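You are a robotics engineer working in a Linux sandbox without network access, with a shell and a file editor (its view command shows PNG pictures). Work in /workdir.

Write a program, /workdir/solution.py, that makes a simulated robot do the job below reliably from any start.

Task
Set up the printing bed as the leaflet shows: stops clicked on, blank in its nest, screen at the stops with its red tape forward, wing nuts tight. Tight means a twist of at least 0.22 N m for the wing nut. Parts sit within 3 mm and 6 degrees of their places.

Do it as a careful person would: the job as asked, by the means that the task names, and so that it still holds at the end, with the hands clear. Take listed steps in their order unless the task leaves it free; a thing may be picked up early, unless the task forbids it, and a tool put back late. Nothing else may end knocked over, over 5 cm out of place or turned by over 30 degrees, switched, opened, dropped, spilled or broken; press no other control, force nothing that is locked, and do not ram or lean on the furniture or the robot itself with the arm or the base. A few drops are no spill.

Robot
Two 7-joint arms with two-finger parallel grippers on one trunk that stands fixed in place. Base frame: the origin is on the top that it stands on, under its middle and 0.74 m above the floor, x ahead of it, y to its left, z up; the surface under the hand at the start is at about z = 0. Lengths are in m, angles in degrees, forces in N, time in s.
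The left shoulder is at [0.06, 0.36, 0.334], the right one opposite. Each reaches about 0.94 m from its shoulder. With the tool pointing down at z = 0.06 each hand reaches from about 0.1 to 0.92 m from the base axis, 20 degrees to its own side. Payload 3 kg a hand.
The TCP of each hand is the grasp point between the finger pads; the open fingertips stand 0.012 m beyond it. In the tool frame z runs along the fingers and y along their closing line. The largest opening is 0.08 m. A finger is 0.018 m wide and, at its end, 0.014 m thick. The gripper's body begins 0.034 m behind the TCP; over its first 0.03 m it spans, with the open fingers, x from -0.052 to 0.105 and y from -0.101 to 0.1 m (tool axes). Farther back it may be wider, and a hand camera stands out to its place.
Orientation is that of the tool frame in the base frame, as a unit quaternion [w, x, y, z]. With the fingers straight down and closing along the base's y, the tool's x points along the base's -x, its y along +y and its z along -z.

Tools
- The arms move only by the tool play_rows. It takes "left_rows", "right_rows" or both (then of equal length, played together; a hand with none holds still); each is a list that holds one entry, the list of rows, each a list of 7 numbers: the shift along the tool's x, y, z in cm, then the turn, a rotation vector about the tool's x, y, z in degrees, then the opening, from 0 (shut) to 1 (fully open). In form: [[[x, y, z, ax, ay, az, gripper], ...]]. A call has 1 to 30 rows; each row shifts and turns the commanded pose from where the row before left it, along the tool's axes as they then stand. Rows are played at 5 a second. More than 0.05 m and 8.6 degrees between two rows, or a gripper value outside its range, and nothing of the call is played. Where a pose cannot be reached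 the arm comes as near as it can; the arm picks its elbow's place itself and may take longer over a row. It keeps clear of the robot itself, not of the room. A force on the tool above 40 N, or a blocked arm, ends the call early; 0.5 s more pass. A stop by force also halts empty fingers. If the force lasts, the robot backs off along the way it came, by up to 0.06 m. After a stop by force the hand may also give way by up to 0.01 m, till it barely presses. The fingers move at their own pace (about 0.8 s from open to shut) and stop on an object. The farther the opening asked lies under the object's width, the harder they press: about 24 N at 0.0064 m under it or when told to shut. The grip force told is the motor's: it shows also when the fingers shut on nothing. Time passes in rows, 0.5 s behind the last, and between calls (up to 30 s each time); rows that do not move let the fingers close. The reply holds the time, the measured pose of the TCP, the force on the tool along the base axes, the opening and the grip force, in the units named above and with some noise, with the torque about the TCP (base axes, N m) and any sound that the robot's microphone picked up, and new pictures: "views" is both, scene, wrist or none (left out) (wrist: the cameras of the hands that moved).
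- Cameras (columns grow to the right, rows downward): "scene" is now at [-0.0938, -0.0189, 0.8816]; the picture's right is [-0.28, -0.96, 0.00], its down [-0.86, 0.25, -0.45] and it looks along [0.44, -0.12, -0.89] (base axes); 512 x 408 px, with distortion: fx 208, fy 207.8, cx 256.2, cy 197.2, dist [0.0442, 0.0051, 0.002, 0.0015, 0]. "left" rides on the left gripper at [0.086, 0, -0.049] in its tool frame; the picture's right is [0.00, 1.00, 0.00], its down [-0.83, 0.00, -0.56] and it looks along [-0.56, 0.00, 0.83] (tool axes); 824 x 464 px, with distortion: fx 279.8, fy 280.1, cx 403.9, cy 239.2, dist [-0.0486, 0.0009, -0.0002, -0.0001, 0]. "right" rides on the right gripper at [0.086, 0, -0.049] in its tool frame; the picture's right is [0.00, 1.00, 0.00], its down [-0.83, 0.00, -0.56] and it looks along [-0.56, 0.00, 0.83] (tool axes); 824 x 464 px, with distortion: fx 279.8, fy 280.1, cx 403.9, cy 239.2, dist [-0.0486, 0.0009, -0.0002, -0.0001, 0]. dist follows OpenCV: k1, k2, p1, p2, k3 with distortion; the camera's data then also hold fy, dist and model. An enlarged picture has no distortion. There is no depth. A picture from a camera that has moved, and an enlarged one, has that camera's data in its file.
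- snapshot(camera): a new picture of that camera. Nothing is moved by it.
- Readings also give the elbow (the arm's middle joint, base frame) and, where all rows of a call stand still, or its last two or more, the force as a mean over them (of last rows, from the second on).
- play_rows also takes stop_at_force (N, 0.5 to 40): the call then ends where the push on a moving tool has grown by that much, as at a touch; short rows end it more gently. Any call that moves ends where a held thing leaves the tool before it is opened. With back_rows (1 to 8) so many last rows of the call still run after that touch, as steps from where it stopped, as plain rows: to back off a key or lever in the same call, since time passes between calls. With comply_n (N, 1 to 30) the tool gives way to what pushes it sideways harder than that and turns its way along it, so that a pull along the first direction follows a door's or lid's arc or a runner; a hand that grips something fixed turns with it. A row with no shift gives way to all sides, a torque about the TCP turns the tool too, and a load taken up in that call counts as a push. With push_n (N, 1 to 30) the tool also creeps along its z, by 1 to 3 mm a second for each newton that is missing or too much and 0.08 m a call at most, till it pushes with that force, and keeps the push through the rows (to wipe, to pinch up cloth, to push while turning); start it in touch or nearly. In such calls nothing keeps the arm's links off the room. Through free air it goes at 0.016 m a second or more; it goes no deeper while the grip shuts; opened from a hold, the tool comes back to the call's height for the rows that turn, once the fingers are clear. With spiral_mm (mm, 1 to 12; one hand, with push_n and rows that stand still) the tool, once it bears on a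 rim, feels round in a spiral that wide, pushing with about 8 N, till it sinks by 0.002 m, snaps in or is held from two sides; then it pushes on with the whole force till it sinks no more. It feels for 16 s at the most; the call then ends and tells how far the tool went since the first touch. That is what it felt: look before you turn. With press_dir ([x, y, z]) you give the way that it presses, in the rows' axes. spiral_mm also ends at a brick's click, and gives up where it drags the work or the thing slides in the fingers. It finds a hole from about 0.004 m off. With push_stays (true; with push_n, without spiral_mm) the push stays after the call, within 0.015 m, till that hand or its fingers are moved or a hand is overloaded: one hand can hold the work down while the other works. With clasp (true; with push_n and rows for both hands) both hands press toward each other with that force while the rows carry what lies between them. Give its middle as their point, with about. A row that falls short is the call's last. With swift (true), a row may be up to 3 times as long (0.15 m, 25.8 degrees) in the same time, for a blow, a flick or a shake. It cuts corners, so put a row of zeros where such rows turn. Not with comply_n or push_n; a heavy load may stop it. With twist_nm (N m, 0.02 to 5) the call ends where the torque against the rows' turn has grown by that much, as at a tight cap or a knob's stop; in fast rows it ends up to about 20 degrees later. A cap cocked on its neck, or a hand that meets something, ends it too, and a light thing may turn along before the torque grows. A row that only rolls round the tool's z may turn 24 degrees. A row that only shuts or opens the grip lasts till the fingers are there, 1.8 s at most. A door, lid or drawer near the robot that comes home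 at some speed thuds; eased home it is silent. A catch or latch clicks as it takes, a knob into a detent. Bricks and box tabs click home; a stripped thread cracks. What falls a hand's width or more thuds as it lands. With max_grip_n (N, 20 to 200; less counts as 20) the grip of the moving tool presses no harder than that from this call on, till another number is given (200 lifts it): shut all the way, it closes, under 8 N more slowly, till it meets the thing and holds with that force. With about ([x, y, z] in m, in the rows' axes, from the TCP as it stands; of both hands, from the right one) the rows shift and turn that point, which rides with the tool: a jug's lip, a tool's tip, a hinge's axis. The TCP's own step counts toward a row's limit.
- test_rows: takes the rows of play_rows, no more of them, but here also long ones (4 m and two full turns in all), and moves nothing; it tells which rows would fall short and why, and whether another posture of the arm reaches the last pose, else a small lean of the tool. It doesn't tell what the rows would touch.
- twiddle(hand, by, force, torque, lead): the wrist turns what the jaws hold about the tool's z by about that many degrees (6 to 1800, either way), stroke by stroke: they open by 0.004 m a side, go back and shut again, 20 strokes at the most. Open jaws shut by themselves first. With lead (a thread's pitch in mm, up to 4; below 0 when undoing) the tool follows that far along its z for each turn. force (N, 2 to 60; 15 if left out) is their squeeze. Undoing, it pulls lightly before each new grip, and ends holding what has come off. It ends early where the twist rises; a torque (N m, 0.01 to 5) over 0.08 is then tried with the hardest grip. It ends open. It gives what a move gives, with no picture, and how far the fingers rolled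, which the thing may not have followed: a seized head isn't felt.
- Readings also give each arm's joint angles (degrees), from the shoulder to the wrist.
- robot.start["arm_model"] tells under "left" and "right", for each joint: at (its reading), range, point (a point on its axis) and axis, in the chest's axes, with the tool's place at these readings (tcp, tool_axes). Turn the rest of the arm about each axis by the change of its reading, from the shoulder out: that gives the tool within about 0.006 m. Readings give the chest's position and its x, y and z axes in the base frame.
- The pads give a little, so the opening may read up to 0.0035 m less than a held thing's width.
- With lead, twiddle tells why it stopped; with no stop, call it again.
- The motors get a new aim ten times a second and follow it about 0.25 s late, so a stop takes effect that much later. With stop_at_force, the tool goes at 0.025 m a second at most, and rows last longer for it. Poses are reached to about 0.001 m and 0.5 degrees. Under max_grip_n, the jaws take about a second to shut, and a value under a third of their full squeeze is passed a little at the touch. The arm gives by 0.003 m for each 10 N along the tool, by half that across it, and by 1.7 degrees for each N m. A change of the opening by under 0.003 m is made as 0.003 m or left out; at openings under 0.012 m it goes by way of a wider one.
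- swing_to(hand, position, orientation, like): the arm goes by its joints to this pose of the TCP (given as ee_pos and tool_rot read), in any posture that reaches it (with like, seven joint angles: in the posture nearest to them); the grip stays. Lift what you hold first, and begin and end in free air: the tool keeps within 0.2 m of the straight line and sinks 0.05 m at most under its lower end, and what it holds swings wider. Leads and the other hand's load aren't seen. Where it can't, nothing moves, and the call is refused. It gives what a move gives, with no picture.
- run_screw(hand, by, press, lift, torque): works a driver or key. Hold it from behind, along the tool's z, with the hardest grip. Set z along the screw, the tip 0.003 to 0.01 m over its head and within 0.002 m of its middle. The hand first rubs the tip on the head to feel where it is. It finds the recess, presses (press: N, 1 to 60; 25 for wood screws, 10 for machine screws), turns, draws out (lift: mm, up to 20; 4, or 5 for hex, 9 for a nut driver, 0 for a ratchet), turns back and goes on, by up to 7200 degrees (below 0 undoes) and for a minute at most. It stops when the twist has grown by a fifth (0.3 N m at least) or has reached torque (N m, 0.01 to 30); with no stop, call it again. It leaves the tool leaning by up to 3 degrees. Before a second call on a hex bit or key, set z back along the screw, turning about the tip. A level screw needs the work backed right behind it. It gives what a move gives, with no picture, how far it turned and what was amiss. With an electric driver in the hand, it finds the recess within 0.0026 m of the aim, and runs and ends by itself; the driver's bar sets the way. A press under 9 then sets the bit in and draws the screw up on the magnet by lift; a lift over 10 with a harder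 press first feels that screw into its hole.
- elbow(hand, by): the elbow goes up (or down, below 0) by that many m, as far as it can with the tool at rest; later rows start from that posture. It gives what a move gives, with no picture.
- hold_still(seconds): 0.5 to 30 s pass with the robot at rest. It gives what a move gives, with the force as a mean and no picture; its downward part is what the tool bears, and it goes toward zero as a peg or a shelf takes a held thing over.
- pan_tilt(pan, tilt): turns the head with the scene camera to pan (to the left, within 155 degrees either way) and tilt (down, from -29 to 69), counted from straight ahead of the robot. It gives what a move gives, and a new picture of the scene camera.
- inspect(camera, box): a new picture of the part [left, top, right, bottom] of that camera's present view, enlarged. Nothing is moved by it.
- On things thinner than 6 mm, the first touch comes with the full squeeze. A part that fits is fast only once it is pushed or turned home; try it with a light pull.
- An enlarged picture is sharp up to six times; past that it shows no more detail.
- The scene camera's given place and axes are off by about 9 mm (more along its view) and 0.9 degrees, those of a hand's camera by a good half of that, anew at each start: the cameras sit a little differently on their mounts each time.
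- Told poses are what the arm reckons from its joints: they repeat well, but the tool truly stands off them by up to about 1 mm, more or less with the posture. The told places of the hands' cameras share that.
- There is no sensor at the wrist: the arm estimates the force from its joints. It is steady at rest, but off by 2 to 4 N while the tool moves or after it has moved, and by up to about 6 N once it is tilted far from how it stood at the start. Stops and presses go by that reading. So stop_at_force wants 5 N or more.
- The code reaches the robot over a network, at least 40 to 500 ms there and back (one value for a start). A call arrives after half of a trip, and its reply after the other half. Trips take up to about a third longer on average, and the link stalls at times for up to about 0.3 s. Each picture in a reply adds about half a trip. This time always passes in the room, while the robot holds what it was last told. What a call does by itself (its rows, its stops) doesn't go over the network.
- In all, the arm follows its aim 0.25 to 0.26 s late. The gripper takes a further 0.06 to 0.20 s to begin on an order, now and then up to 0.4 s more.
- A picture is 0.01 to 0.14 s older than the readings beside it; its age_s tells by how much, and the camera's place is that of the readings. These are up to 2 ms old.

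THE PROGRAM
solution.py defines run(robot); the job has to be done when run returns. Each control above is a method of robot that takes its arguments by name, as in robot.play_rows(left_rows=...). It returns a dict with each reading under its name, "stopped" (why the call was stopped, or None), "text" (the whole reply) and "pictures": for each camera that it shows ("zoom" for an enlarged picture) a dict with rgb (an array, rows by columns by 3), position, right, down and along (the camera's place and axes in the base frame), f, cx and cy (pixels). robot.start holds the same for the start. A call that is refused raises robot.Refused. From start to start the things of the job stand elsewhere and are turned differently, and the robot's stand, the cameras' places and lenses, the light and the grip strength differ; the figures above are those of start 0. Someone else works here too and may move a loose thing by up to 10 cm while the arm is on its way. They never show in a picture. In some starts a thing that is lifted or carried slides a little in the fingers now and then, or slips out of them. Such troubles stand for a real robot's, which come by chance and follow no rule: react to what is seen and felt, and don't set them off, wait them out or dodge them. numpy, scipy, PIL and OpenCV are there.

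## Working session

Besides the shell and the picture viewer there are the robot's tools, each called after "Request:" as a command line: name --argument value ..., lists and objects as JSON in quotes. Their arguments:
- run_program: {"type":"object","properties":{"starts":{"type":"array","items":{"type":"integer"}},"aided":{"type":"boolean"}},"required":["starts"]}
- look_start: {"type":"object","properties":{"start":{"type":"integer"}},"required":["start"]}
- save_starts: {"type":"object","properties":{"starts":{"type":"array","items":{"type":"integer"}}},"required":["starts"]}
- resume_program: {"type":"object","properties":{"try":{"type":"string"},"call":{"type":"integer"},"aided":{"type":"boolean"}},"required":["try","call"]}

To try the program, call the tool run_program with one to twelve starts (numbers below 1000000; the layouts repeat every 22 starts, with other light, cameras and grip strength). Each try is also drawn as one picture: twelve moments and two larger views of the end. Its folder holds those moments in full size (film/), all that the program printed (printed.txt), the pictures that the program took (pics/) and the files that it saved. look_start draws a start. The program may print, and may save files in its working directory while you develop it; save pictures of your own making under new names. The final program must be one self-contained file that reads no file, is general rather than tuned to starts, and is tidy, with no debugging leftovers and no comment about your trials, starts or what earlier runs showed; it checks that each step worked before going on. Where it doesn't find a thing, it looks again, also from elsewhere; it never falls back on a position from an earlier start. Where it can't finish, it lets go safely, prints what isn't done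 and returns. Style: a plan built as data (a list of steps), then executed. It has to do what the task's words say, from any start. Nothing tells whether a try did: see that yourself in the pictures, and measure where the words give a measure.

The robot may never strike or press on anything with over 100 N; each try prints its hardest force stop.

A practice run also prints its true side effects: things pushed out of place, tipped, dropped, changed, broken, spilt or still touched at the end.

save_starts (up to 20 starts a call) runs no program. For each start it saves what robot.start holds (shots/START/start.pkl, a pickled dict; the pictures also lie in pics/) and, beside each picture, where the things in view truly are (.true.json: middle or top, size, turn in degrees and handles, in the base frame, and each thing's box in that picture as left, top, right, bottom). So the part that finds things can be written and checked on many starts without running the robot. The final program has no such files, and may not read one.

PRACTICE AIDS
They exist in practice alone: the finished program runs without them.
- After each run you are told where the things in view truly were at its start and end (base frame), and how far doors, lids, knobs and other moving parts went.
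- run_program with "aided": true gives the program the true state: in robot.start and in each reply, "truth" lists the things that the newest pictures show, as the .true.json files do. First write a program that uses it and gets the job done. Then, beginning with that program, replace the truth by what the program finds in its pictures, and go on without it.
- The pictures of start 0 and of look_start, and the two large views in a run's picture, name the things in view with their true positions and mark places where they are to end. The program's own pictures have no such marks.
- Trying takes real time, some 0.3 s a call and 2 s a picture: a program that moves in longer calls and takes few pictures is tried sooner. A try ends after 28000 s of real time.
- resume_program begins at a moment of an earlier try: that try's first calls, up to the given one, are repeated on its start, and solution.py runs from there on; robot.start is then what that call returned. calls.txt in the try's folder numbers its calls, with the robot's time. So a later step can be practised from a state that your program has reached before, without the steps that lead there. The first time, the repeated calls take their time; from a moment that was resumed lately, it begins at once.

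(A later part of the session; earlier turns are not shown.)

```bash
cd /workdir; cat src/80_job.py src/90_main.py; cat dev/trace.py dev/load.py; cat /tmp/sub.py /tmp/tr.sh /tmp/tb.py
```

```text
# ---------------------------------------------------------------- the job

class Fitter(Hands):
    """Carries the plan's steps out; `seated` is the pose on the bed of a part whose step is yet to be finished."""

    NUT_GRIP = 17 * MM
    TIGHT = 0.42  # N m: what the task asks, and more than the torque reading may be off

    def __init__(self, robot):
        super().__init__(robot)
        self.seated, self.working = None, None
        self.mishaps = Trouble, ValueError, robot.Refused

    def sight_bed(self, arm, others=()):
        """Makes sure from above that the bed stands where it stood."""
        before, view = self.bed, arm.look()
        if self.refit_bed([view], others) is None and not self.spot_bed(view, around(before[:3, 3], 0.3)):
            self.find_bed()
            raise Trouble("the bed was out of sight")
        if np.any(np.greater(apart(before, self.bed), (0.012, 6))):
            raise Trouble("the bed has shifted")

    def make_room(self):
        """Draws the bed out a little by its rail, if a hand could not turn between a stud and a pillar."""
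        studs = moved(self.bed, np.array([(*stud, 0) for stud in STUDS]) * MM)
        away = min((stud[:2] - pillar[:2] for stud in studs for pillar in PILLARS), key=np.linalg.norm)
        pull = shift(*away / np.linalg.norm(away) * 0.03)
        plate = moved(pull @ self.bed, ground((-0.139, 0.14, -0.092, 0.117), 4 * MM, 6 * MM))
        if np.linalg.norm(away) > 0.22 or Room(self.bodies()[1:], self.land).gaps(plate).min() < 5 * MM:
            return
        paths = [approach(self.bed @ tool_at((x * MM, 88.4 * MM, 39 * MM), yaw, pitch))
                 for x in (-20, 0, 20) for yaw in (0, 180) for pitch in (0, -20, 20)]
        rated = [(*entry, arm) for arm in self.skilled for entry in zip(*self.rate(arm, paths, 0.07), paths)]
        cost, joints, path, arm = min(rated, key=operator.itemgetter(0))
        if np.isfinite(cost):
            self.come_over(arm, [*path, pull @ path[-1]], joints)
            arm.grip(0.07)
            self.sight_bed(arm)
            arm.reach(path[1], 0.03)
            arm.reach(path[2], 0.01)
            try:
                arm.grip(0)
                arm.move(pull @ arm.aim, 3 * MM)
            finally:
                self.bed = arm.pose @ inverse(path[2]) @ self.bed
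                arm.grip(0.07)
            self.rise(arm)
            self.sight_bed(arm)

    def line_up(self, step, yaw):
        """Brings the load over its seat by sight; returns the way in."""
        arm, shape = self.load.arm, self.load.kind.shape
        for _ in range(4):
            poses = arm.pose @ self.load.pose, self.bed @ step.seat @ turn(Z, yaw)
            close = arm.look_at(np.vstack([moved(pose, shape.corners * 1.3) for pose in poses]))
            bed = self.refit_bed([close, arm.look()], [(shape, self.mind_load(close))])
            if bed is None:
                raise Trouble("the bed does not show well")
            way = way_in(step, bed, yaw, self.load.pose)
            error = step_of(inverse(arm.pose @ self.load.pose) @ way[0] @ self.load.pose)
            arm.creep(way[0])
            if np.hypot(*error[:2]) < 1.2 * MM and np.linalg.norm(error[3:]) < 0.025:
                break
        return way

    def lower(self, step, way):
        """Leads the load into its seat, by feel where it bears on a rim; returns whether it went in."""
        arm = self.load.arm
        seated = way[-1][2, 3] + (step.slack - step.way_in[-1][2]) * MM
        arm.creep(way[1])
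        bias = arm.aim @ inverse(arm.pose)
        all(arm.ease(bias @ goal) for goal in way[2:])
        for _ in range(2):
            if arm.pose[2, 3] > seated:
                arm.feel()
        return arm.pose[2, 3] < seated

    def place(self, step):
        load = self.load
        arm = load.arm
        cost, joints, paths = (rated[0] for rated in self.seatings(arm, step, [load.pose]))
        chosen = cost.argmin()
        if not np.isfinite(cost[chosen]):
            load.use = "shunt"
            raise Trouble(f"the {load.kind.name} cannot be seated as it is held")
        self.come_over(arm, paths[chosen], joints[chosen], load.corners)
        arm.rest()
        self.sight_bed(arm, [(load.kind.shape, self.mind_load())])
        if apart(arm.aim, paths[chosen, 1])[0] > 0.02:
            arm.reach(paths[chosen, 1])
        for _ in range(2):
            arm.reach(raised(way_in(step, self.bed, step.turns[chosen], load.pose)[0], 4 * MM), 0.03)
            way = self.line_up(step, step.turns[chosen])
            arm.heard = ""
            if self.lower(step, way) or not arm.ease(raised(arm.aim, way[0][2, 3] - arm.aim[2, 3])):
                self.seated, self.working = inverse(self.bed) @ arm.pose @ load.pose, arm
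                self.load = None
                return arm.let_go(step.release * MM)
        self.shunned.append((arm, paths[chosen, -1]))
        raise Trouble(f"the {load.kind.name} does not go in")

    def retrieve(self, step):
        """Looks for a part that has left the fingers; right over its seat it may have fallen in."""
        load, self.load = self.load, None
        arm, part = load.arm, inverse(self.bed) @ load.arm.pose @ load.pose
        offset = (part - step.seat)[:3, 3] / MM
        if np.hypot(*offset[:2]) < 3 and offset[2] < step.way_in[1][2] + 1:
            self.seated, self.working = part, arm
            return arm.grip(step.release * MM)
        arm.grip(load.grasp.gape)
        self.rise(arm)
        self.scan(arm, [load.kind], around(arm.pose[:3, 3], 0.25), 0.2)
        if len(self.places(load.kind)) < load.kind.number:
            self.seek(load.kind, arm.pose[:3, 3])

    def click(self, step):
        """Presses a stop home with the shut fingertips."""
        arm = self.working
        tips = moved(arm.aim, np.array([[-9, 0, 12], [9, 0, 12]]) * MM)
        lowest = tips[tips[:, 2] < tips[:, 2].min() + 2 * MM].mean(0)
        touch = shift(*moved(self.bed @ step.seat, [0, 0, 10 * MM]) - lowest) @ arm.aim
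        proud = max(0, (self.seated - step.seat)[2, 3])
        for _ in range(2):
            if "snap" not in arm.heard:
                arm.reach(raised(arm.aim, max(0, touch[2, 3] + proud + 10 * MM - arm.aim[2, 3])), 0.015)
                arm.grip(0)
                arm.creep(raised(touch, proud + 3 * MM))
                idle = arm.force[2]
                while "snap" not in arm.heard and arm.force[2] - idle < 31 and arm.aim[2, 3] > touch[2, 3] - 16 * MM:
                    if arm.move(raised(arm.aim, -2 * MM if arm.force[2] < 24 else -1 * MM), 1.1 * MM)["stopped"]:
                        break
                arm.move(raised(touch, proud + 8 * MM), 0.01)
        if "snap" not in arm.heard:
            self.confirm(step)
            self.loose.append(Thing(STOPS, STOP_ON_HEAD, self.bed @ step.seat @ at(0, 0, -10)))
            self.seated = None
            raise Trouble("the stop sits on its pin but does not click, so it is to be turned over")
        self.seated = step.seat

    def sight_nut(self, arm, step):
        """The nut on its stud; it may have lagged behind the fingers."""
        nut = self.bed @ self.seated
        view = arm.look_at(moved(nut, NUT.corners * 1.6))
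        spread, others = np.array([0.003, 0.003, 0.0015, 0, 0, 0.3]), self.bodies()
        fits = [Fit([view], NUT, nut @ turn(Z, lag), spread, (4, 2.5, 1.2, 0.6), others=others) for lag in (0, 20, 40)]
        if max(fit.quality for fit in fits) < CERTAIN:
            fits += [Fit([view], NUT, raised(nut, rise * MM) @ turn(Z, lag), spread, (4, 2.5, 1.2, 0.6), others=others)
                     for lag in range(0, 180, 30) for rise in (-3, 0, 3)]
        fit = max(fits, key=QUALITY)
        if fit.quality < 0.3:
            if (self.seated - step.seat)[2, 3] > 5 * MM:
                self.seated = None
            raise Trouble("the wing nut does not show on its stud")
        self.bed = shift(*(fit.pose - self.bed @ step.seat)[:2, 3]) @ self.bed
        self.seated = inverse(self.bed) @ fit.pose
        return fit.pose

    def stand_over_nut(self, step):
        """Takes an open hand down round the nut; returns the arm and the yaw where its strokes end."""
        nut, rated = self.bed @ self.seated, []
        stations = (1.4 * self.headroom, 180), (0, 180), (0, 215), (0, 120), (0, 60), (0, 0)
        paths = [[tool_at(nut[:3, 3] + (self.NUT_GRIP + height) * Z, yaw + back) for height, back in stations]
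                 for yaw in ROUND]
        for arm in self.skilled:
            cost, joints = self.rate(arm, paths, step.release * MM)
            rated += zip(cost + 0.3 * (arm is not self.working), joints, paths, itertools.repeat(arm))
        cost, joints, path, arm = min(rated, key=lambda entry: entry[0])
        if not np.isfinite(cost):
            self.stoop(step)
        self.come_over(arm, path, joints)
        self.working = arm
        arm.grip(step.release * MM)
        self.sight_bed(arm, [(NUT, nut)])
        self.seated = at(*(step.seat - self.seated)[:2, 3] / MM, 0) @ self.seated
        arm.reach(tool_at((self.bed @ self.seated)[:3, 3] + (self.NUT_GRIP + 0.025) * Z, yaw_of(path[1])), 0.03)
        return arm, path[-1]

    def screw_down(self, step):
        """Turns the nut by its hub and wings, half a turn a stroke, till it is down and tight.

        Each grip leans a little toward where the stud stood at first, so that the loose bed does not wander.
        """
        arm, last = self.stand_over_nut(step)
        idle, anchor = [0.0], self.bed @ step.seat
        for _ in range(30):
            nut = self.sight_nut(arm, step)
            nut = shift(*np.clip((anchor - nut)[:2, 3], -1 * MM, 1 * MM)) @ nut
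            down = (self.seated - step.seat)[2, 3] < 2 * MM
            stroke = (yaw_of(nut) + 90 - yaw_of(last) - 35) % 180 + 35
            arm.creep(tool_at(nut[:3, 3] + self.NUT_GRIP * Z, yaw_of(last) + stroke))
            if not arm.reaches([arm.aim @ turn(Z, stroke / 2), arm.aim @ turn(Z, stroke)]):
                self.shunned.append((arm, last))
                raise Trouble("the wrist has no room to turn")
            try:
                tight, turned = self.turn_nut(arm, stroke, down, np.median(idle))
                idle += [] if down or tight else [arm.twist]
            finally:
                arm.grip(step.release * MM)
            self.seated = raised(self.seated, -turned / 360 * MM) @ turn(Z, -turned)
            if tight and down:
                return
            arm.play(arm.roll(stroke - turned - 180))
        raise Trouble("the wing nut does not come tight")

    def turn_nut(self, arm, stroke, gently, idle):
        """Shuts the hand and rolls it; returns whether the nut is tight and how far the hand went.

        It is tight when the torque stays well above the idle one, or when the wings wedge the jaws apart.
        """
        arm.grip(0)
        if not 10 * MM < arm.width < 16 * MM:
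            return False, 0.0
        start, turned, twists = arm.pose, 0.0, [0.0]
        for _ in range(30):
            gently |= bool(arm.play(arm.roll(min(10 if gently else 360, stroke - turned), 1 * MM),
                                    **({} if gently else {"twist_nm": 0.5}))["stopped"])
            turned = (yaw_of(start) - yaw_of(arm.pose) + 45) % 360 - 45
            twists.append(arm.twist - idle)
            if np.mean(twists[-2:]) > self.TIGHT or arm.width > 16.5 * MM:
                return True, turned
            if turned > stroke - 5:
                break
        return False, turned

    def confirm(self, step):
        """Checks by sight that the part sits in its seat; if not, it counts as loose again."""
        arm, kind = self.working, step.kind
        arm.move(raised(arm.aim, max(0, step.seat[2, 3] + 0.06 - arm.aim[2, 3])), 0.02)
        seat = min((step.seat @ turn(Z, yaw) for yaw in step.turns), key=lambda seat: apart(seat, self.seated)[1])
        close = arm.look_at(moved(self.bed @ seat, kind.shape.corners * 1.5))
        bed = self.refit_bed([close, arm.look()], [(kind.shape, self.bed @ seat)])
        bed = self.bed if bed is None else bed
        spread = np.array([0.003, 0.003, 0.001, 0.02, 0.02, 0.1 if kind.lies[0].period else 0])
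        fit = Fit([close], kind.shape, bed @ seat, spread, (3, 2, 1, 0.6), others=self.bodies())
        distance, angle = apart(fit.pose, bed @ seat)
        if fit.quality < 0.35 or distance > 2.2 * MM or angle > 4:
            frame, self.seated = fit.pose @ inverse(kind.lies[0].pose), None
            self.loose.append(Thing(kind, kind.lies[0], flat(*frame[:2, 3], yaw_of(frame), frame[2, 3])))
            raise Trouble(f"the {kind.name} does not sit right")
        self.seated = seat

    def carry_out(self, step):
        self.detours, self.misses, self.headroom = 0, 0, self.HIGH
        for _ in range(45):
            try:
                if self.seated is not None:
                    getattr(self, step.finish)(step)
                    self.mounted.append((step.kind, self.seated))
                    self.built, self.seated = self.built.joined(step.kind.shape, self.seated), None
                    return
                if self.load is None:
                    self.fetch(step)
                elif self.load.is_lost():
                    self.retrieve(step)
                elif self.load.use == "fit" and self.load.setbacks < 2:
                    self.place(step)
                else:
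                    self.put_down(step)
            except self.mishaps as trouble:
                print(f"{step.name}: {trouble}")
                if self.load:
                    self.load.setbacks += 1
                    self.load.arm.rest(1.0)
        raise GiveUp(f"too many setbacks with the {step.name}")

    def leave(self):
        """Lets go of any load where something bears it, and takes the hands clear."""
        if self.load:
            arm = self.load.arm
            with contextlib.suppress(*self.mishaps):
                arm.move(raised(arm.aim, -moved(arm.aim, self.load.corners)[:, 2].min()), 0.02, stop_at_force=8)
            arm.let_go(self.load.grasp.gape)
        for arm in self.arms:
            try:
                self.park(arm)
            except self.mishaps as trouble:
                print(f"the {arm.name} hand stays where it is: {trouble}")


def run(robot):
    fitter, steps = Fitter(robot), list(PLAN)
    try:
        fitter.survey()
        with contextlib.suppress(*fitter.mishaps):
            fitter.make_room()
        while steps:
            fitter.carry_out(steps[0])
            print(f"done: {steps.pop(0).name}")
    except (GiveUp, *fitter.mishaps) as reason:
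        print(f"stopping: {reason}")
        print("not done: " + ", ".join(step.name for step in steps))
    fitter.leave()


# ---- dev only: tracing
import time as _time
_T = {'t': 0.0, 'truth': [], 'n': 0, 'r0': _time.time()}
def log(*a, **k):
    with open('trace.txt', 'a') as f: print(f"[{_T['t']:6.1f} #{_T['n']}]", *a, **k, file=f)
_print = print
def print(*a, **k):
    if 'file' in k: return _print(*a, **k)
    log('>>', *a)
    if not str(a[0]).startswith('done'): _print(*a)
def fr(p): return f"({p[0,3]*1000:.1f},{p[1,3]*1000:.1f},{p[2,3]*1000:.1f} y{yaw_of(p):.1f})"
def tls(p): return fr(p)[:-1] + f" p{np.degrees(np.arcsin(np.clip(-p[2,0],-1,1))):.0f})"
def th(t): return f"{t.kind.name}/{[l is t.lie for l in [*t.kind.lies, STOP_ON_HEAD, STOP_ON_SIDE]].index(True)}{fr(t.frame)} q{t.quality:.2f}" + (f" lean{angle_between(t.frame[:3,2], Z):.0f}" if t.frame[2,2] < 0.9999 else '')
_NAMES = {'stop':'register stop','blank':'sign blank','screen':'printing screen','strap':'clamp strap','wing nut':'wing nut','bed':'printing bed'}
def tru(name=None):
    return [(t['name'][-6:], [round(c*1000) for c in t['centre']], round(t['yaw']), round(t.get('tilt',0))) for t in _T['truth'] if t['name'] == _NAMES.get(name) or name is None and t['name'] in _NAMES.values()]
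class Spy:
    def __init__(s, r): s.r = r; s.start = r.start; s.Refused = r.Refused
    def __getattr__(s, k):
        f = getattr(s.r, k)
        def call(**kw):
            _T['n'] += 1
            try: rep = f(**kw)
            except s.r.Refused as e:
                log('REFUSED', k, str(e)[:250]); raise
            _T['t'] = rep.get('time_s', _T['t'])
            if rep.get('truth'): _T['truth'] = true_things(rep)
            if rep.get('stopped'): log('  stopped', k, rep['stopped'][:130])
            if 'since the first' in rep['text']: log('  ', [l for l in rep['text'].split('\n') if 'since the first' in l][0][:120])
            if k == 'test_rows' and 'short' in rep['text']: log('  test', rep['text'][:250])
            elif k != 'test_rows':
                for l in rep['text'].split('\n'):
                    if l.startswith('heard') or 'short' in l: log('  ', l[:200])
            return rep
        return call
def after(cls, name, fn, before=None):
    orig = getattr(cls, name)
    def w(*a, **k):
        if before: before(*a, **k)
        r = orig(*a, **k); fn(r, *a, **k); return r
    setattr(cls, name, w)
def nop(*a, **k): pass
_fits = []
_fi = Fit.__init__
def _fit_init(s, views, shape, pose, *a, **k):
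    _fi(s, views, shape, pose, *a, **k); s.views, s.shape, s.start = views, shape, pose; _fits.append(s); del _fits[:-60]
Fit.__init__ = _fit_init
def lastfit(shape, pose=None):
    c = [f for f in _fits if f.shape is shape and (pose is None or f.pose is pose)]
    return c[-1] if c else None
_lv = [None]
after(Arm, 'view', lambda r, a, p: _lv.__setitem__(0, r))
after(Arm, 'swing', lambda r, a, g, j: log(' swing', a.name, r, tls(g), np.degrees(a.joints).round().astype(int), 'off plan', np.degrees(np.abs(a.joints - j).max()).round()))
after(Bench, 'find_bed', lambda r, b: log('bed', fr(b.bed)))
after(Bench, 'learn_camera', lambda r, b, a: log('camera', a.name, a in b.skilled, ps(a.fix), fr(b.bed)))
_cal = calibrate
def calibrate(v, b, d):
    r = _cal(v, b, d); log(' calibrate', len(v), round(r[2], 2), ps(r[0])); return r
_rec = recognise
def recognise(view, kind, frames, others=()):
    r = _rec(view, kind, frames, others); log('  recognise', th(r)); show(view, [(kind.shape, r.pose)], f'rec{r.quality*100:.0f}'); return r
def _surveyed(r, b):
    log('survey', *[th(t) for t in b.loose], sep='\n    ')
after(Bench, 'survey', _surveyed)
def _located(r, b, a, t, closely):
    log('  located', th(r), tru(t.kind.name))
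    if closely: show(_lv[0], [(r.kind.shape, r.pose)], 'pick')
after(Hands, 'locate', _located)
def _take0(b, a, t, g, j): log('TAKE', a.name, th(t), g.use, 'tool', tls(t.frame @ g.tool))
after(Hands, 'take', nop, _take0)
_ways = Hands.ways
def _w(b, things, *a, **k):
    r = _ways(b, things, *a, **k)
    if k.get('but'): log(' ways', th(k['but']), len(things), {f"{x.name[0]}{u}": round(min([w.cost for w in r if w.arm is x and w.grasp.use == u] + [np.inf]), 1) for x in b.skilled for u in ('fit', 'right', 'shunt') if any(w.arm is x and w.grasp.use == u and np.isfinite(w.cost) for w in r)})
    return r
Hands.ways = _w
after(Arm, 'grip', lambda r, a, o: o == 0 and log('  shut', round(a.width * 1000, 1), tls(a.pose), 'F', a.force))
_ml = Hands.mind_load
def _mind(b, view=None):
    load = b.load; p0 = load.pose
    try: return _ml(b, view)
    finally:
        f = lastfit(load.kind.shape)
        if b.load:
            log('  held', f"q{f.quality:.2f} w{load.arm.width*1000:.1f}", ps(load.pose @ inverse(p0)), f"tilt {load.tilt:.1f}")
            if view is not None or f.quality < 0.5 or apart(load.pose, p0)[0] > 2.5 * MM: show(f.views[0], [(load.kind.shape, f.views[0].tool @ load.pose), (b.built, b.bed)], 'held')
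Hands.mind_load = _mind
def _bedfit(r, b, views, *a):
    f = max(_fits[-2:], key=lambda f: f.quality); log('  bed', f"q{f.quality:.2f} b{f.bared:.2f}", fr(f.pose), ps(inverse(f.start) @ f.pose))
    if r is None: show(views[-1], [(b.built, f.pose)], 'nobed')
after(Bench, 'refit_bed', _bedfit)
after(Fitter, 'make_room', lambda r, b: log('ROOM', fr(b.bed), tru('bed')))
after(Fitter, 'place', nop, lambda b, s: log('PLACE', s.name))
after(Hands, 'put_down', lambda r, b, s: log(' put', th(b.loose[-1]), tru(s.kind.name)), lambda b, s: log('PUT DOWN'))
after(Fitter, 'lower', lambda r, b, s, way: log('  lower', r, ps(inverse(way[-1]) @ b.load.arm.pose), 'F', b.load.arm.force, np.degrees(b.load.arm.joints).round().astype(int)))
after(Arm, 'ease', lambda r, a, g: r or log('  ease blocked', ps(inverse(g) @ a.pose), 'F', a.force))
_tw = []
after(Arm, 'play', lambda r, a, rows, **k: _tw.append((a.twist, round(a.width * 1000, 1))))
after(Fitter, 'click', lambda r, b, s: log('  click', b.working.heard))
def _sn(r, b, a, s):
    f = lastfit(NUT, r); n = f.start; log('  nut', f"q{f.quality:.2f}", fr(inverse(b.bed) @ r), np.degrees(a.joints).round().astype(int), [t for t in tru('wing nut') if t[1][2] > 50])
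    if f.quality < 0.45: show(f.views[0], [(NUT, r)], 'nut')
after(Fitter, 'sight_nut', _sn)
after(Fitter, 'turn_nut', lambda r, b, a, s, gently, idle: log('  turn', round(s), gently, r[0], round(r[1]), 'idle', round(idle, 2), 'F', a.force, _tw[-(9 if r[0] else 1):]), lambda *a: _tw.clear())
after(Fitter, 'retrieve', lambda r, b, s: log('RETRIEVED', b.seated is not None, *[th(t) for t in b.spares(s.kind)], tru(s.kind.name)))
_route = route
def route(arm, other, room, end, load):
    r = _route(arm, other, room, end, load)
    if len(r) > 2: log(' route via', *[np.degrees(j).round().astype(int) for j in r[1:-1]])
    return r
_cf = Fitter.confirm
def _confirm(b, s):
    try: return _cf(b, s)
    finally:
        f = lastfit(s.kind.shape)
        if f: log('  confirm', f"q{f.quality:.2f}", ps(inverse(f.start) @ f.pose), tru(s.kind.name)); show(f.views[0], [(s.kind.shape, f.pose)], 'placed')
Fitter.confirm = _confirm
_ti = Trouble.__init__
def _trouble(s, *a):
    _ti(s, *a); log('TROUBLE', *a, tru())
    if _lv[0] is not None: show(_lv[0], [], 'trouble')
Trouble.__init__ = _trouble
_run = run
def run(robot):
    try: _run(Spy(robot))
    except Exception:
        import traceback; traceback.print_exc(file=__import__('sys').stdout)
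    print('END real', round(_time.time() - _T['r0']))
import glob,pickle,json,time,sys
for _f in sorted(glob.glob('/workdir/src/[0-8]*.py')): exec(compile(open(_f).read(),_f,'exec'))
np.set_printoptions(precision=3,suppress=True,linewidth=200)
class Fake:
    Refused=KeyError
    def __init__(s,n): s.start=pickle.load(open(f'/workdir/shots/{n}/start.pkl','rb'))
def truth(n):
    th={}
    for c in ['scene','left','right']:
        for t in json.load(open(f'/workdir/shots/{n}/pics/000_{c}.true.json'))['things']: th[(t['name'],tuple(t['centre']))]=t
    return list(th.values())
def surveys():
    out={}
    for f in sorted(glob.glob('/workdir/runs/01[01]_start*/survey.pkl')):
        out[int(f.split('start')[1].split('/')[0])]=pickle.load(open(f,'rb'))
    return dict(sorted(out.items()))
def things_of(S):
    th={}
    for s in S:
        T=s[3] if isinstance(s[3],list) else s[3]['things']
        for t in T: th[(t['name'],tuple(t['centre']))]=t
    return list(th.values())
from PIL import Image
def loadpic(f):
    d=json.load(open(f+'.json')); d['rgb']=np.array(Image.open(f+'.png').convert('RGB')); return d
def overlay(v,items,gain=1.3,crop=None,scale=1,dots=4):
    im=np.clip(v.rgb*gain,0,255).astype(np.uint8)[...,::-1].copy()
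    if scale!=1: im=cv2.resize(im,None,fx=scale,fy=scale,interpolation=cv2.INTER_CUBIC)
    cols=[(0,255,255),(0,255,0),(255,0,255),(255,255,0),(0,0,255)]
    allu=[]
    for k,(shape,pose) in enumerate(items):
        pts,_=shape.outline(moved(inverse(pose),v.pose[:3,3]),dots/v.scale(pose[:3,3])/scale)
        u=(v.project(moved(pose,pts))+0.5)*scale-0.5; u=u[(np.abs(u)<4000).all(1)]; allu.append(u)
        for q in u: cv2.circle(im,tuple((q*16).astype(int).tolist()),9,cols[k%5],-1,cv2.LINE_AA,4)
    if crop:
        c=np.vstack(allu).mean(0).astype(int); im=cv2.copyMakeBorder(im,crop,crop,crop,crop,cv2.BORDER_CONSTANT)
        c=np.clip(c,0,np.array(im.shape[1::-1])-2*crop); im=im[c[1]:c[1]+2*crop,c[0]:c[0]+2*crop]
    return im
def sheet(ims,cols,out='/tmp/m.png'):
    h=max(i.shape[0] for i in ims);w=max(i.shape[1] for i in ims)
    W=np.zeros((h*((len(ims)+cols-1)//cols),w*cols,3),np.uint8)
    for k,i in enumerate(ims): W[k//cols*h:k//cols*h+i.shape[0],k%cols*w:k%cols*w+i.shape[1]]=i
    cv2.imwrite(out,W)
def sub(f,a,b):
    f='/workdir/'+f; s=open(f).read(); assert s.count(a)==1,(f,a,s.count(a))
    open(f,'w').write(s.replace(a,b))
def between(f,a,z,b):
    f='/workdir/'+f; s=open(f).read(); assert s.count(a)==1,(f,a,s.count(a)); i=s.index(a); j=s.index(z,i) if z else len(s)
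    open(f,'w').write(s[:i]+b+s[j:])
#!/bin/bash
# usage: tr.sh dir from-pattern nlines
f=/workdir/runs/$1/trace.txt
n=$(grep -n -m1 -- "$2" $f | cut -d: -f1)
sed -n "$n,$((n+$3))p" $f | sed -e 's/np.float64//g' -e "s/\[('ng bed.*\(('ng nut.*\)/\1/" -e "s/, ('[^']*', \[[^]]*\], [-0-9]*, [0-9]*)\]$/&/" | grep -v '>> [a-z ]*: ' | cut -c1-${4:-190}
exec(open('/workdir/dev/load.py').read())
import os
d='/workdir/runs/033_start2/pics/'
fs=sorted(glob.glob(d+'*.png'),key=lambda f:int(os.path.basename(f).split('_')[0]))
fs=[f[:-4] for f in fs if 165<int(os.path.basename(f).split('_')[0])<300 and 'zoom' not in f]
fix={'right':nudge(np.r_[np.array([-1.51,-3.05,-6.2])*MM,np.radians([-.21,-.04,.04])]),'left':nudge(np.r_[np.array([4.47,-3.94,-7.39])*MM,np.radians([-.42,-.48,.14])])}
b=Fitter(Fake(2)); b.bed=flat(.3356,-.094,9.5); b.fixed=[(WOOD,flat(.2567,.1277,65.2,.012))]
for f in fs[:9]:
    v=View(loadpic(f),fix[f.split('_')[-1]])
    out=[]
    for s,p,yaw in sightings(v,BLANKS,(0,.72,-.7,.5),0.2,b.parts()[1:])[:3]:
        fr=[x for x in b.supports(v,BLANKS,p,yaw) if to_pillars(x[:3,3])>-5*MM]
        if fr:
            t=recognise(v,BLANKS,fr,b.bodies()); out.append((round(float(s),2),(t.frame[:3,3]*1000).round().tolist(),round(t.quality,2)))
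    print(os.path.basename(f),(v.pose[:3,3]*1000).round(),out)
t=Thing(BLANKS,BLANKS.lies[0],flat(.255,.131,65,.012)); b.loose=[t]; b.skilled=b.arms
print([(w.arm.name,w.grasp.use,round(w.cost,1)) for w in b.ways([(t,g) for g in t.grasps()],b.handicaps(PLAN[3]),but=t)][:6])
```

```bash
cd /workdir; grep -n -i "screen" runs/035_start60/trace.txt | cut -c1-230 | head -40; ls runs/035_start60 | head -80; ls runs/035_start60/pics | wc -l; cat dev/debug.py
```

```text
22:[  70.6 #40]   recognise screen/0(389.4,-334.5,0.0 y94.6) q0.52
36:    screen/0(389.4,-334.5,0.0 y94.6) q0.52
131:[ 244.9 #211]  ways screen/0(389.4,-334.5,0.0 y94.6) q0.52 12 {'rfit': np.float64(2.7), 'rshunt': np.float64(21.9), 'lfit': np.float64(1.8), 'lshunt': np.float64(6.7)}
132:[ 244.9 #211] TAKE left screen/0(389.4,-334.5,0.0 y94.6) q0.52 fit tool (445.2,-330.1,15.5 y-85.4 p0)
137:[ 257.9 #218]   recognise screen/0(389.5,-334.2,0.0 y-85.4) q0.54
138:[ 257.9 #218] TROUBLE the screen lies otherwise than it seemed [('ng bed', [325, -21, 37], -172, 0), (' blank', [323, -9, 24], -172, 0), ('screen', [389, -316, 10], -85, 0), (' strap', [339, 250, 5], -1, 0), (' strap', [422, 2
139:[ 257.9 #218] >> screen: the screen lies otherwise than it seemed
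140:[ 257.9 #218]  ways screen/0(389.4,-334.2,0.0 y-85.5) q0.56 12 {'rfit': np.float64(14.2), 'rshunt': np.float64(8.4), 'lfit': np.float64(1.5), 'lshunt': np.float64(6.7)}
141:[ 257.9 #218] TAKE left screen/0(389.4,-334.2,0.0 y-85.5) q0.56 fit tool (333.7,-340.4,17.4 y-85.5 p15)
143:[ 261.9 #222]   recognise screen/0(389.1,-333.6,0.0 y-85.5) q0.46
144:[ 261.9 #222] TROUBLE the screen lies otherwise than it seemed [('ng bed', [325, -21, 37], -172, 0), (' blank', [323, -9, 24], -172, 0), ('screen', [389, -316, 10], -85, 0), (' strap', [339, 250, 5], -1, 0), (' strap', [422, 2
145:[ 261.9 #222] >> screen: the screen lies otherwise than it seemed
146:[ 261.9 #222]  ways screen/0(389.3,-334.8,0.0 y94.5) q0.52 12 {'rfit': np.float64(2.6), 'rshunt': np.float64(22.0), 'lfit': np.float64(1.7), 'lshunt': np.float64(6.7)}
147:[ 261.9 #222] TAKE left screen/0(389.3,-334.8,0.0 y94.5) q0.52 fit tool (445.1,-330.4,15.5 y-85.5 p0)
149:[ 265.9 #226]   recognise screen/0(389.4,-335.4,0.0 y94.5) q0.50
150:[ 265.9 #226]   located screen/0(389.3,-334.1,0.0 y94.5) q0.55 [('screen', [389, -316, 10], -85, 0)]
151:[ 267.9 #228]   located screen/0(389.3,-334.0,0.0 y94.5) q0.54 [('screen', [389, -316, 10], -85, 0)]
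154:[ 274.1 #233] PLACE screen
162:[ 297.5 #261]   confirm q0.68 [ 0.96  0.59 -0.19] [ 0.06  0.05 -0.33] [('screen', [314, -11, 38], 7, 0)]
163:[ 297.5 #261] >> done: screen
246:[ 488.1 #419] TROUBLE the wing nut is not where it was [('ng bed', [325, -21, 37], -172, 0), (' blank', [323, -9, 24], -172, 0), ('screen', [314, -11, 38], 7, 0), (' strap', [274, -95, 53], -172, 0), (' strap', [394, -78, 53],
258:[ 511.7 #430] TROUBLE the wing nut sits badly in the fingers [('ng bed', [325, -21, 37], -172, 0), (' blank', [323, -9, 24], -172, 0), ('screen', [314, -11, 38], 7, 0), (' strap', [274, -95, 53], -172, 0), (' strap', [394, -78
270:[ 535.6 #449] TROUBLE the wing nut lies otherwise than it seemed [('ng bed', [325, -21, 37], -172, 0), (' blank', [323, -9, 24], -172, 0), ('screen', [314, -11, 38], 7, 0), (' strap', [274, -95, 53], -172, 0), (' strap', [394,
360:[ 813.3 #702] TROUBLE the wing nut lies otherwise than it seemed [('ng bed', [325, -22, 37], -173, 0), (' blank', [323, -10, 24], -173, 0), ('screen', [314, -12, 38], 7, 0), (' strap', [274, -96, 53], -173, 0), (' strap', [393
calls.txt
film
film.png
o001_rec52.jpg
o002_rec93.jpg
o003_rec72.jpg
o004_rec67.jpg
o005_rec89.jpg
o006_rec91.jpg
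o007_rec89.jpg
o008_rec61.jpg
o009_rec59.jpg
o010_rec89.jpg
o011_pick.jpg
o012_held.jpg
o013_rec89.jpg
o014_pick.jpg
o015_held.jpg
o016_rec92.jpg
o017_pick.jpg
o018_held.jpg
o019_rec84.jpg
o020_pick.jpg
o021_held.jpg
o022_placed.jpg
o023_rec54.jpg
o024_trouble.jpg
o025_rec46.jpg
o026_trouble.jpg
o027_rec50.jpg
o028_pick.jpg
o029_held.jpg
o030_held.jpg
o031_placed.jpg
o032_rec90.jpg
o033_pick.jpg
o034_held.jpg
o035_held.jpg
o036_placed.jpg
o037_rec64.jpg
o038_pick.jpg
o039_held.jpg
o040_held.jpg
o041_placed.jpg
o042_rec46.jpg
o043_pick.jpg
o044_rec55.jpg
o045_pick.jpg
o046_rec43.jpg
o047_rec26.jpg
o048_rec0.jpg
o049_rec0.jpg
o050_rec49.jpg
o051_trouble.jpg
o052_rec49.jpg
o053_rec42.jpg
o054_rec17.jpg
o055_pick.jpg
o056_trouble.jpg
o057_held.jpg
o058_held.jpg
o059_rec64.jpg
o060_trouble.jpg
o061_rec75.jpg
o062_pick.jpg
o063_held.jpg
o064_held.jpg
o065_rec53.jpg
o066_pick.jpg
o067_rec55.jpg
o068_pick.jpg
o069_held.jpg
o070_rec65.jpg
o071_trouble.jpg
o072_rec75.jpg
o073_pick.jpg
o074_held.jpg
pics
printed.txt
solution.py
328


# ---- dev only
import os as _os, pickle as _pickle
np.set_printoptions(precision=2, suppress=True, linewidth=200)
_count = [0]
_names = {id(v): k for k, v in list(globals().items()) if isinstance(v, Shape)}
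def _overlay(v, items, gain=1.2):
    im = np.clip(v.rgb * gain, 0, 255).astype(np.uint8)[..., ::-1].copy()
    for k, (shape, pose) in enumerate(items):
        pts, _ = shape.outline(moved(inverse(pose), v.pose[:3, 3]), 5 / v.scale(pose[:3, 3]))
        u = v.project(moved(pose, pts)); u = u[(np.abs(u) < 4000).all(1)]
        for q in u: cv2.circle(im, tuple((q * 16).astype(int).tolist()), 9, [(0, 255, 255), (0, 255, 0), (255, 0, 255)][k % 3], -1, cv2.LINE_AA, 4)
    return im
def show(v, items, name):
    _count[0] += 1
    cv2.imwrite(f"o{_count[0]:03}_{name}.jpg", _overlay(v, items), [cv2.IMWRITE_JPEG_QUALITY, 88])
def ps(pose):
    s = step_of(pose); return f"{s[:3]*1000} {np.degrees(s[3:])}"
def true_things(reply):
    t = reply["truth"]; return t if isinstance(t, list) else t["things"]
```

```bash
cd /workdir; ls runs | tr '\n' ' ' | cut -c1-3000; du -sh runs; df -h /workdir | tail -1; ls dev; cat runs/035_start60/pics/$(ls runs/035_start60/pics | grep zoom | grep json | grep -v true | head -1)
```

```text
003_start0 004_start0 005_start0 006_start0 007_start0 008_start0 009_start0 010_start0 010_start1 010_start2 010_start3 010_start4 010_start5 011_start10 011_start12 011_start15 011_start19 011_start20 011_start6 011_start7 011_start9 012_start0 013_start0 014_start0 015_start0 016_start0 017_start0 018_start0 019_start0 019_start2 020_start0 020_start1 020_start2 020_start3 020_start4 020_start5 021_start2 022_start4 023_start5 024_start5 025_start0 025_start10 025_start11 025_start2 025_start6 025_start7 025_start8 025_start9 026_start0 027_start0 027_start2 027_start7 027_start9 028_start0 028_start1 028_start10 028_start12 028_start20 028_start3 028_start4 028_start6 029_start5 030_start13 030_start14 030_start15 030_start16 030_start17 030_start18 030_start19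 030_start21 030_start5 030_start6 030_start7 030_start8 031_start16 032_start0 032_start10 032_start5 033_start1 033_start10 033_start11 033_start12 033_start15 033_start17 033_start2 033_start20 033_start3 033_start4 033_start5 033_start9 034_start15 034_start2 034_start28 034_start29 034_start30 034_start35 034_start36 034_start38 034_start40 034_start41 034_start43 034_start9 035_start44 035_start45 035_start46 035_start47 035_start48 035_start49 035_start53 035_start54 035_start55 035_start56 035_start60 035_start64 
7.0G	runs
/dev/vda        252G  8.4G   73G  11% /
col.py
debug.py
devlib.py
load.py
meas.py
meas2.py
t_cal.py
t_find.py
t_fit.py
t_job.py
t_land.py
t_map.py
t_plan.py
t_probe.py
t_reach.py
t_rec.py
t_tape.py
trace.py
x1.py
x10.py
x11.py
x2.py
x3.py
x4.py
x5.py
x6.py
x7.py
x8.py
x9.py
x_turn.py
{"position": [0.2914, 0.2909, 0.4573], "right": [0.3415, 0.9399, -0.0017], "down": [0.9186, -0.3334, 0.2123], "along": [0.199, -0.0741, -0.9772], "f": 858.3, "cx": 1391.5, "cy": -120.9, "age_s": 0.025}
```

```bash
cd /workdir/runs/035_start60; python3 -c "
import cv2,numpy as np
ims=[cv2.imread(f) for f in ['o001_rec52.jpg','o023_rec54.jpg','o028_pick.jpg','o029_held.jpg','o030_held.jpg','o031_placed.jpg']]
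W=np.vstack([np.hstack(ims[i:i+2]) for i in (0,2,4)]); cv2.imwrite('/tmp/m.png',W)"; sed -n 150,163p trace.txt | cut -c1-200; ls pics | tr '\n' ' ' | cut -c1-1500; head -c 600 calls.txt
```

```text
[ 265.9 #226]   located screen/0(389.3,-334.1,0.0 y94.5) q0.55 [('screen', [389, -316, 10], -85, 0)]
[ 267.9 #228]   located screen/0(389.3,-334.0,0.0 y94.5) q0.54 [('screen', [389, -316, 10], -85, 0)]
[ 272.4 #231]   shut 17.9 (445.3,-329.7,15.6 y-85.5 p0) F [ 1.3 -1.3 -0.2]
[ 274.1 #233]   held q0.56 w17.9 [ 9.3  -0.04  1.12] [ 0.54 -0.08  0.11] tilt 0.3
[ 274.1 #233] PLACE screen
[ 278.5 #234]  swing left True (320.7,-36.5,168.7 y7.9 p0) [ 57   3   0 142  -1  35  65] off plan 4.0
[ 279.6 #237]   held q0.60 w17.9 [0.02 0.07 0.27] [-0.03  0.18 -0.03] tilt 0.5
[ 279.6 #238]   bed q0.87 b0.31 (322.5,-9.7,-0.6 y-172.4) [ 1.    0.05 -0.6 ] [ 0.15  0.04 -0.13]
[ 282.6 #242]   held q0.59 w17.9 [ 0.02  0.03 -0.01] [ 0.04 -0.08 -0.03] tilt 0.4
[ 282.6 #242]   bed q0.94 b0.08 (321.9,-9.9,0.2 y-172.4) [0.61 0.12 0.17] [ 0.11 -0.01  0.  ]
[ 294.3 #256]   lower True [-0.66 -0.39 -0.4 ] [ 0.03 -0.07  0.23] F [ 0.6 -0.5  0.4] [ 52  17  -2 153   0  11  58]
[ 297.5 #261]   bed q0.74 b0.32 (322.2,-9.4,-0.3 y-172.4) [-0.36 -0.45 -0.25] [0.08 0.1  0.01]
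[ 297.5 #261]   confirm q0.68 [ 0.96  0.59 -0.19] [ 0.06  0.05 -0.33] [('screen', [314, -11, 38], 7, 0)]
[ 297.5 #261] >> done: screen
000_left.json 000_left.png 000_right.json 000_right.png 000_scene.json 000_scene.png 003_left.json 003_left.png 007_right.json 007_right.png 012_right.json 012_right.png 018_right.json 018_right.png 021_right.json 021_right.png 025_right.json 025_right.png 030_left.json 030_left.png 033_left.json 033_left.png 038_left.json 038_left.png 042_left.json 042_left.png 046_left.json 046_left.png 049_left.json 049_left.png 050_zoom.json 050_zoom.png 052_zoom.json 052_zoom.png 053_zoom.json 053_zoom.png 054_zoom.json 054_zoom.png 055_zoom.json 055_zoom.png 056_zoom.json 056_zoom.png 057_zoom.json 057_zoom.png 058_zoom.json 058_zoom.png 059_zoom.json 059_zoom.png 063_left.json 063_left.png 068_right.json 068_right.png 073_zoom.json 073_zoom.png 075_zoom.json 075_zoom.png 081_zoom.json 081_zoom.png 086_zoom.json 086_zoom.png 087_right.json 087_right.png 089_zoom.json 089_zoom.png 090_right.json 090_right.png 120_zoom.json 120_zoom.png 122_zoom.json 122_zoom.png 128_zoom.json 128_zoom.png 132_zoom.json 132_zoom.png 133_right.json 133_right.png 136_zoom.json 136_zoom.png 137_right.json 137_right.png 168_zoom.json 168_zoom.png 170_zoom.json 170_zoom.png 176_zoom.json 176_zoom.png 181_zoom.json 181_zoom.png 182_left.json 182_left.png 185_zoom.json 185_zoom.png 186_left.json 186_left.png 215_zoom.json 215_zoom.png 217_zoom.json 217_zoom.png 223_right.json 223_right.png 227_right.json 227_right.png 228_right.json 228_right.png 230_right.json 230_right.png 231_right.json 231_right.png 241_zoom
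1 2.2 s swing_to
2 4.7 s swing_to
3 4.8 s snapshot
4 9.6 s swing_to
5 10.7 s hold_still
6 10.7 s snapshot
7 13.9 s swing_to
8 16.9 s swing_to
9 17.9 s hold_still
10 18.0 s snapshot
11 22.1 s swing_to
12 26.1 s swing_to
13 27.1 s hold_still
14 27.2 s snapshot
15 30.7 s swing_to
16 31.7 s hold_still
17 31.8 s snapshot
18 34.9 s swing_to
19 36.0 s hold_still
20 36.1 s snapshot
21 39.6 s swing_to
22 42.0 s swing_to
23 43.0 s hold_still
24 43.1 s snapshot
25 45.9 s swing_to
26 46.9 s hold_still
27 47.0 s snapshot
28 51.7 s swing_to
29 52.7 s hold_still
30 52.8 s snapshot
31 60.5 s swing_to
32 61.5 
```

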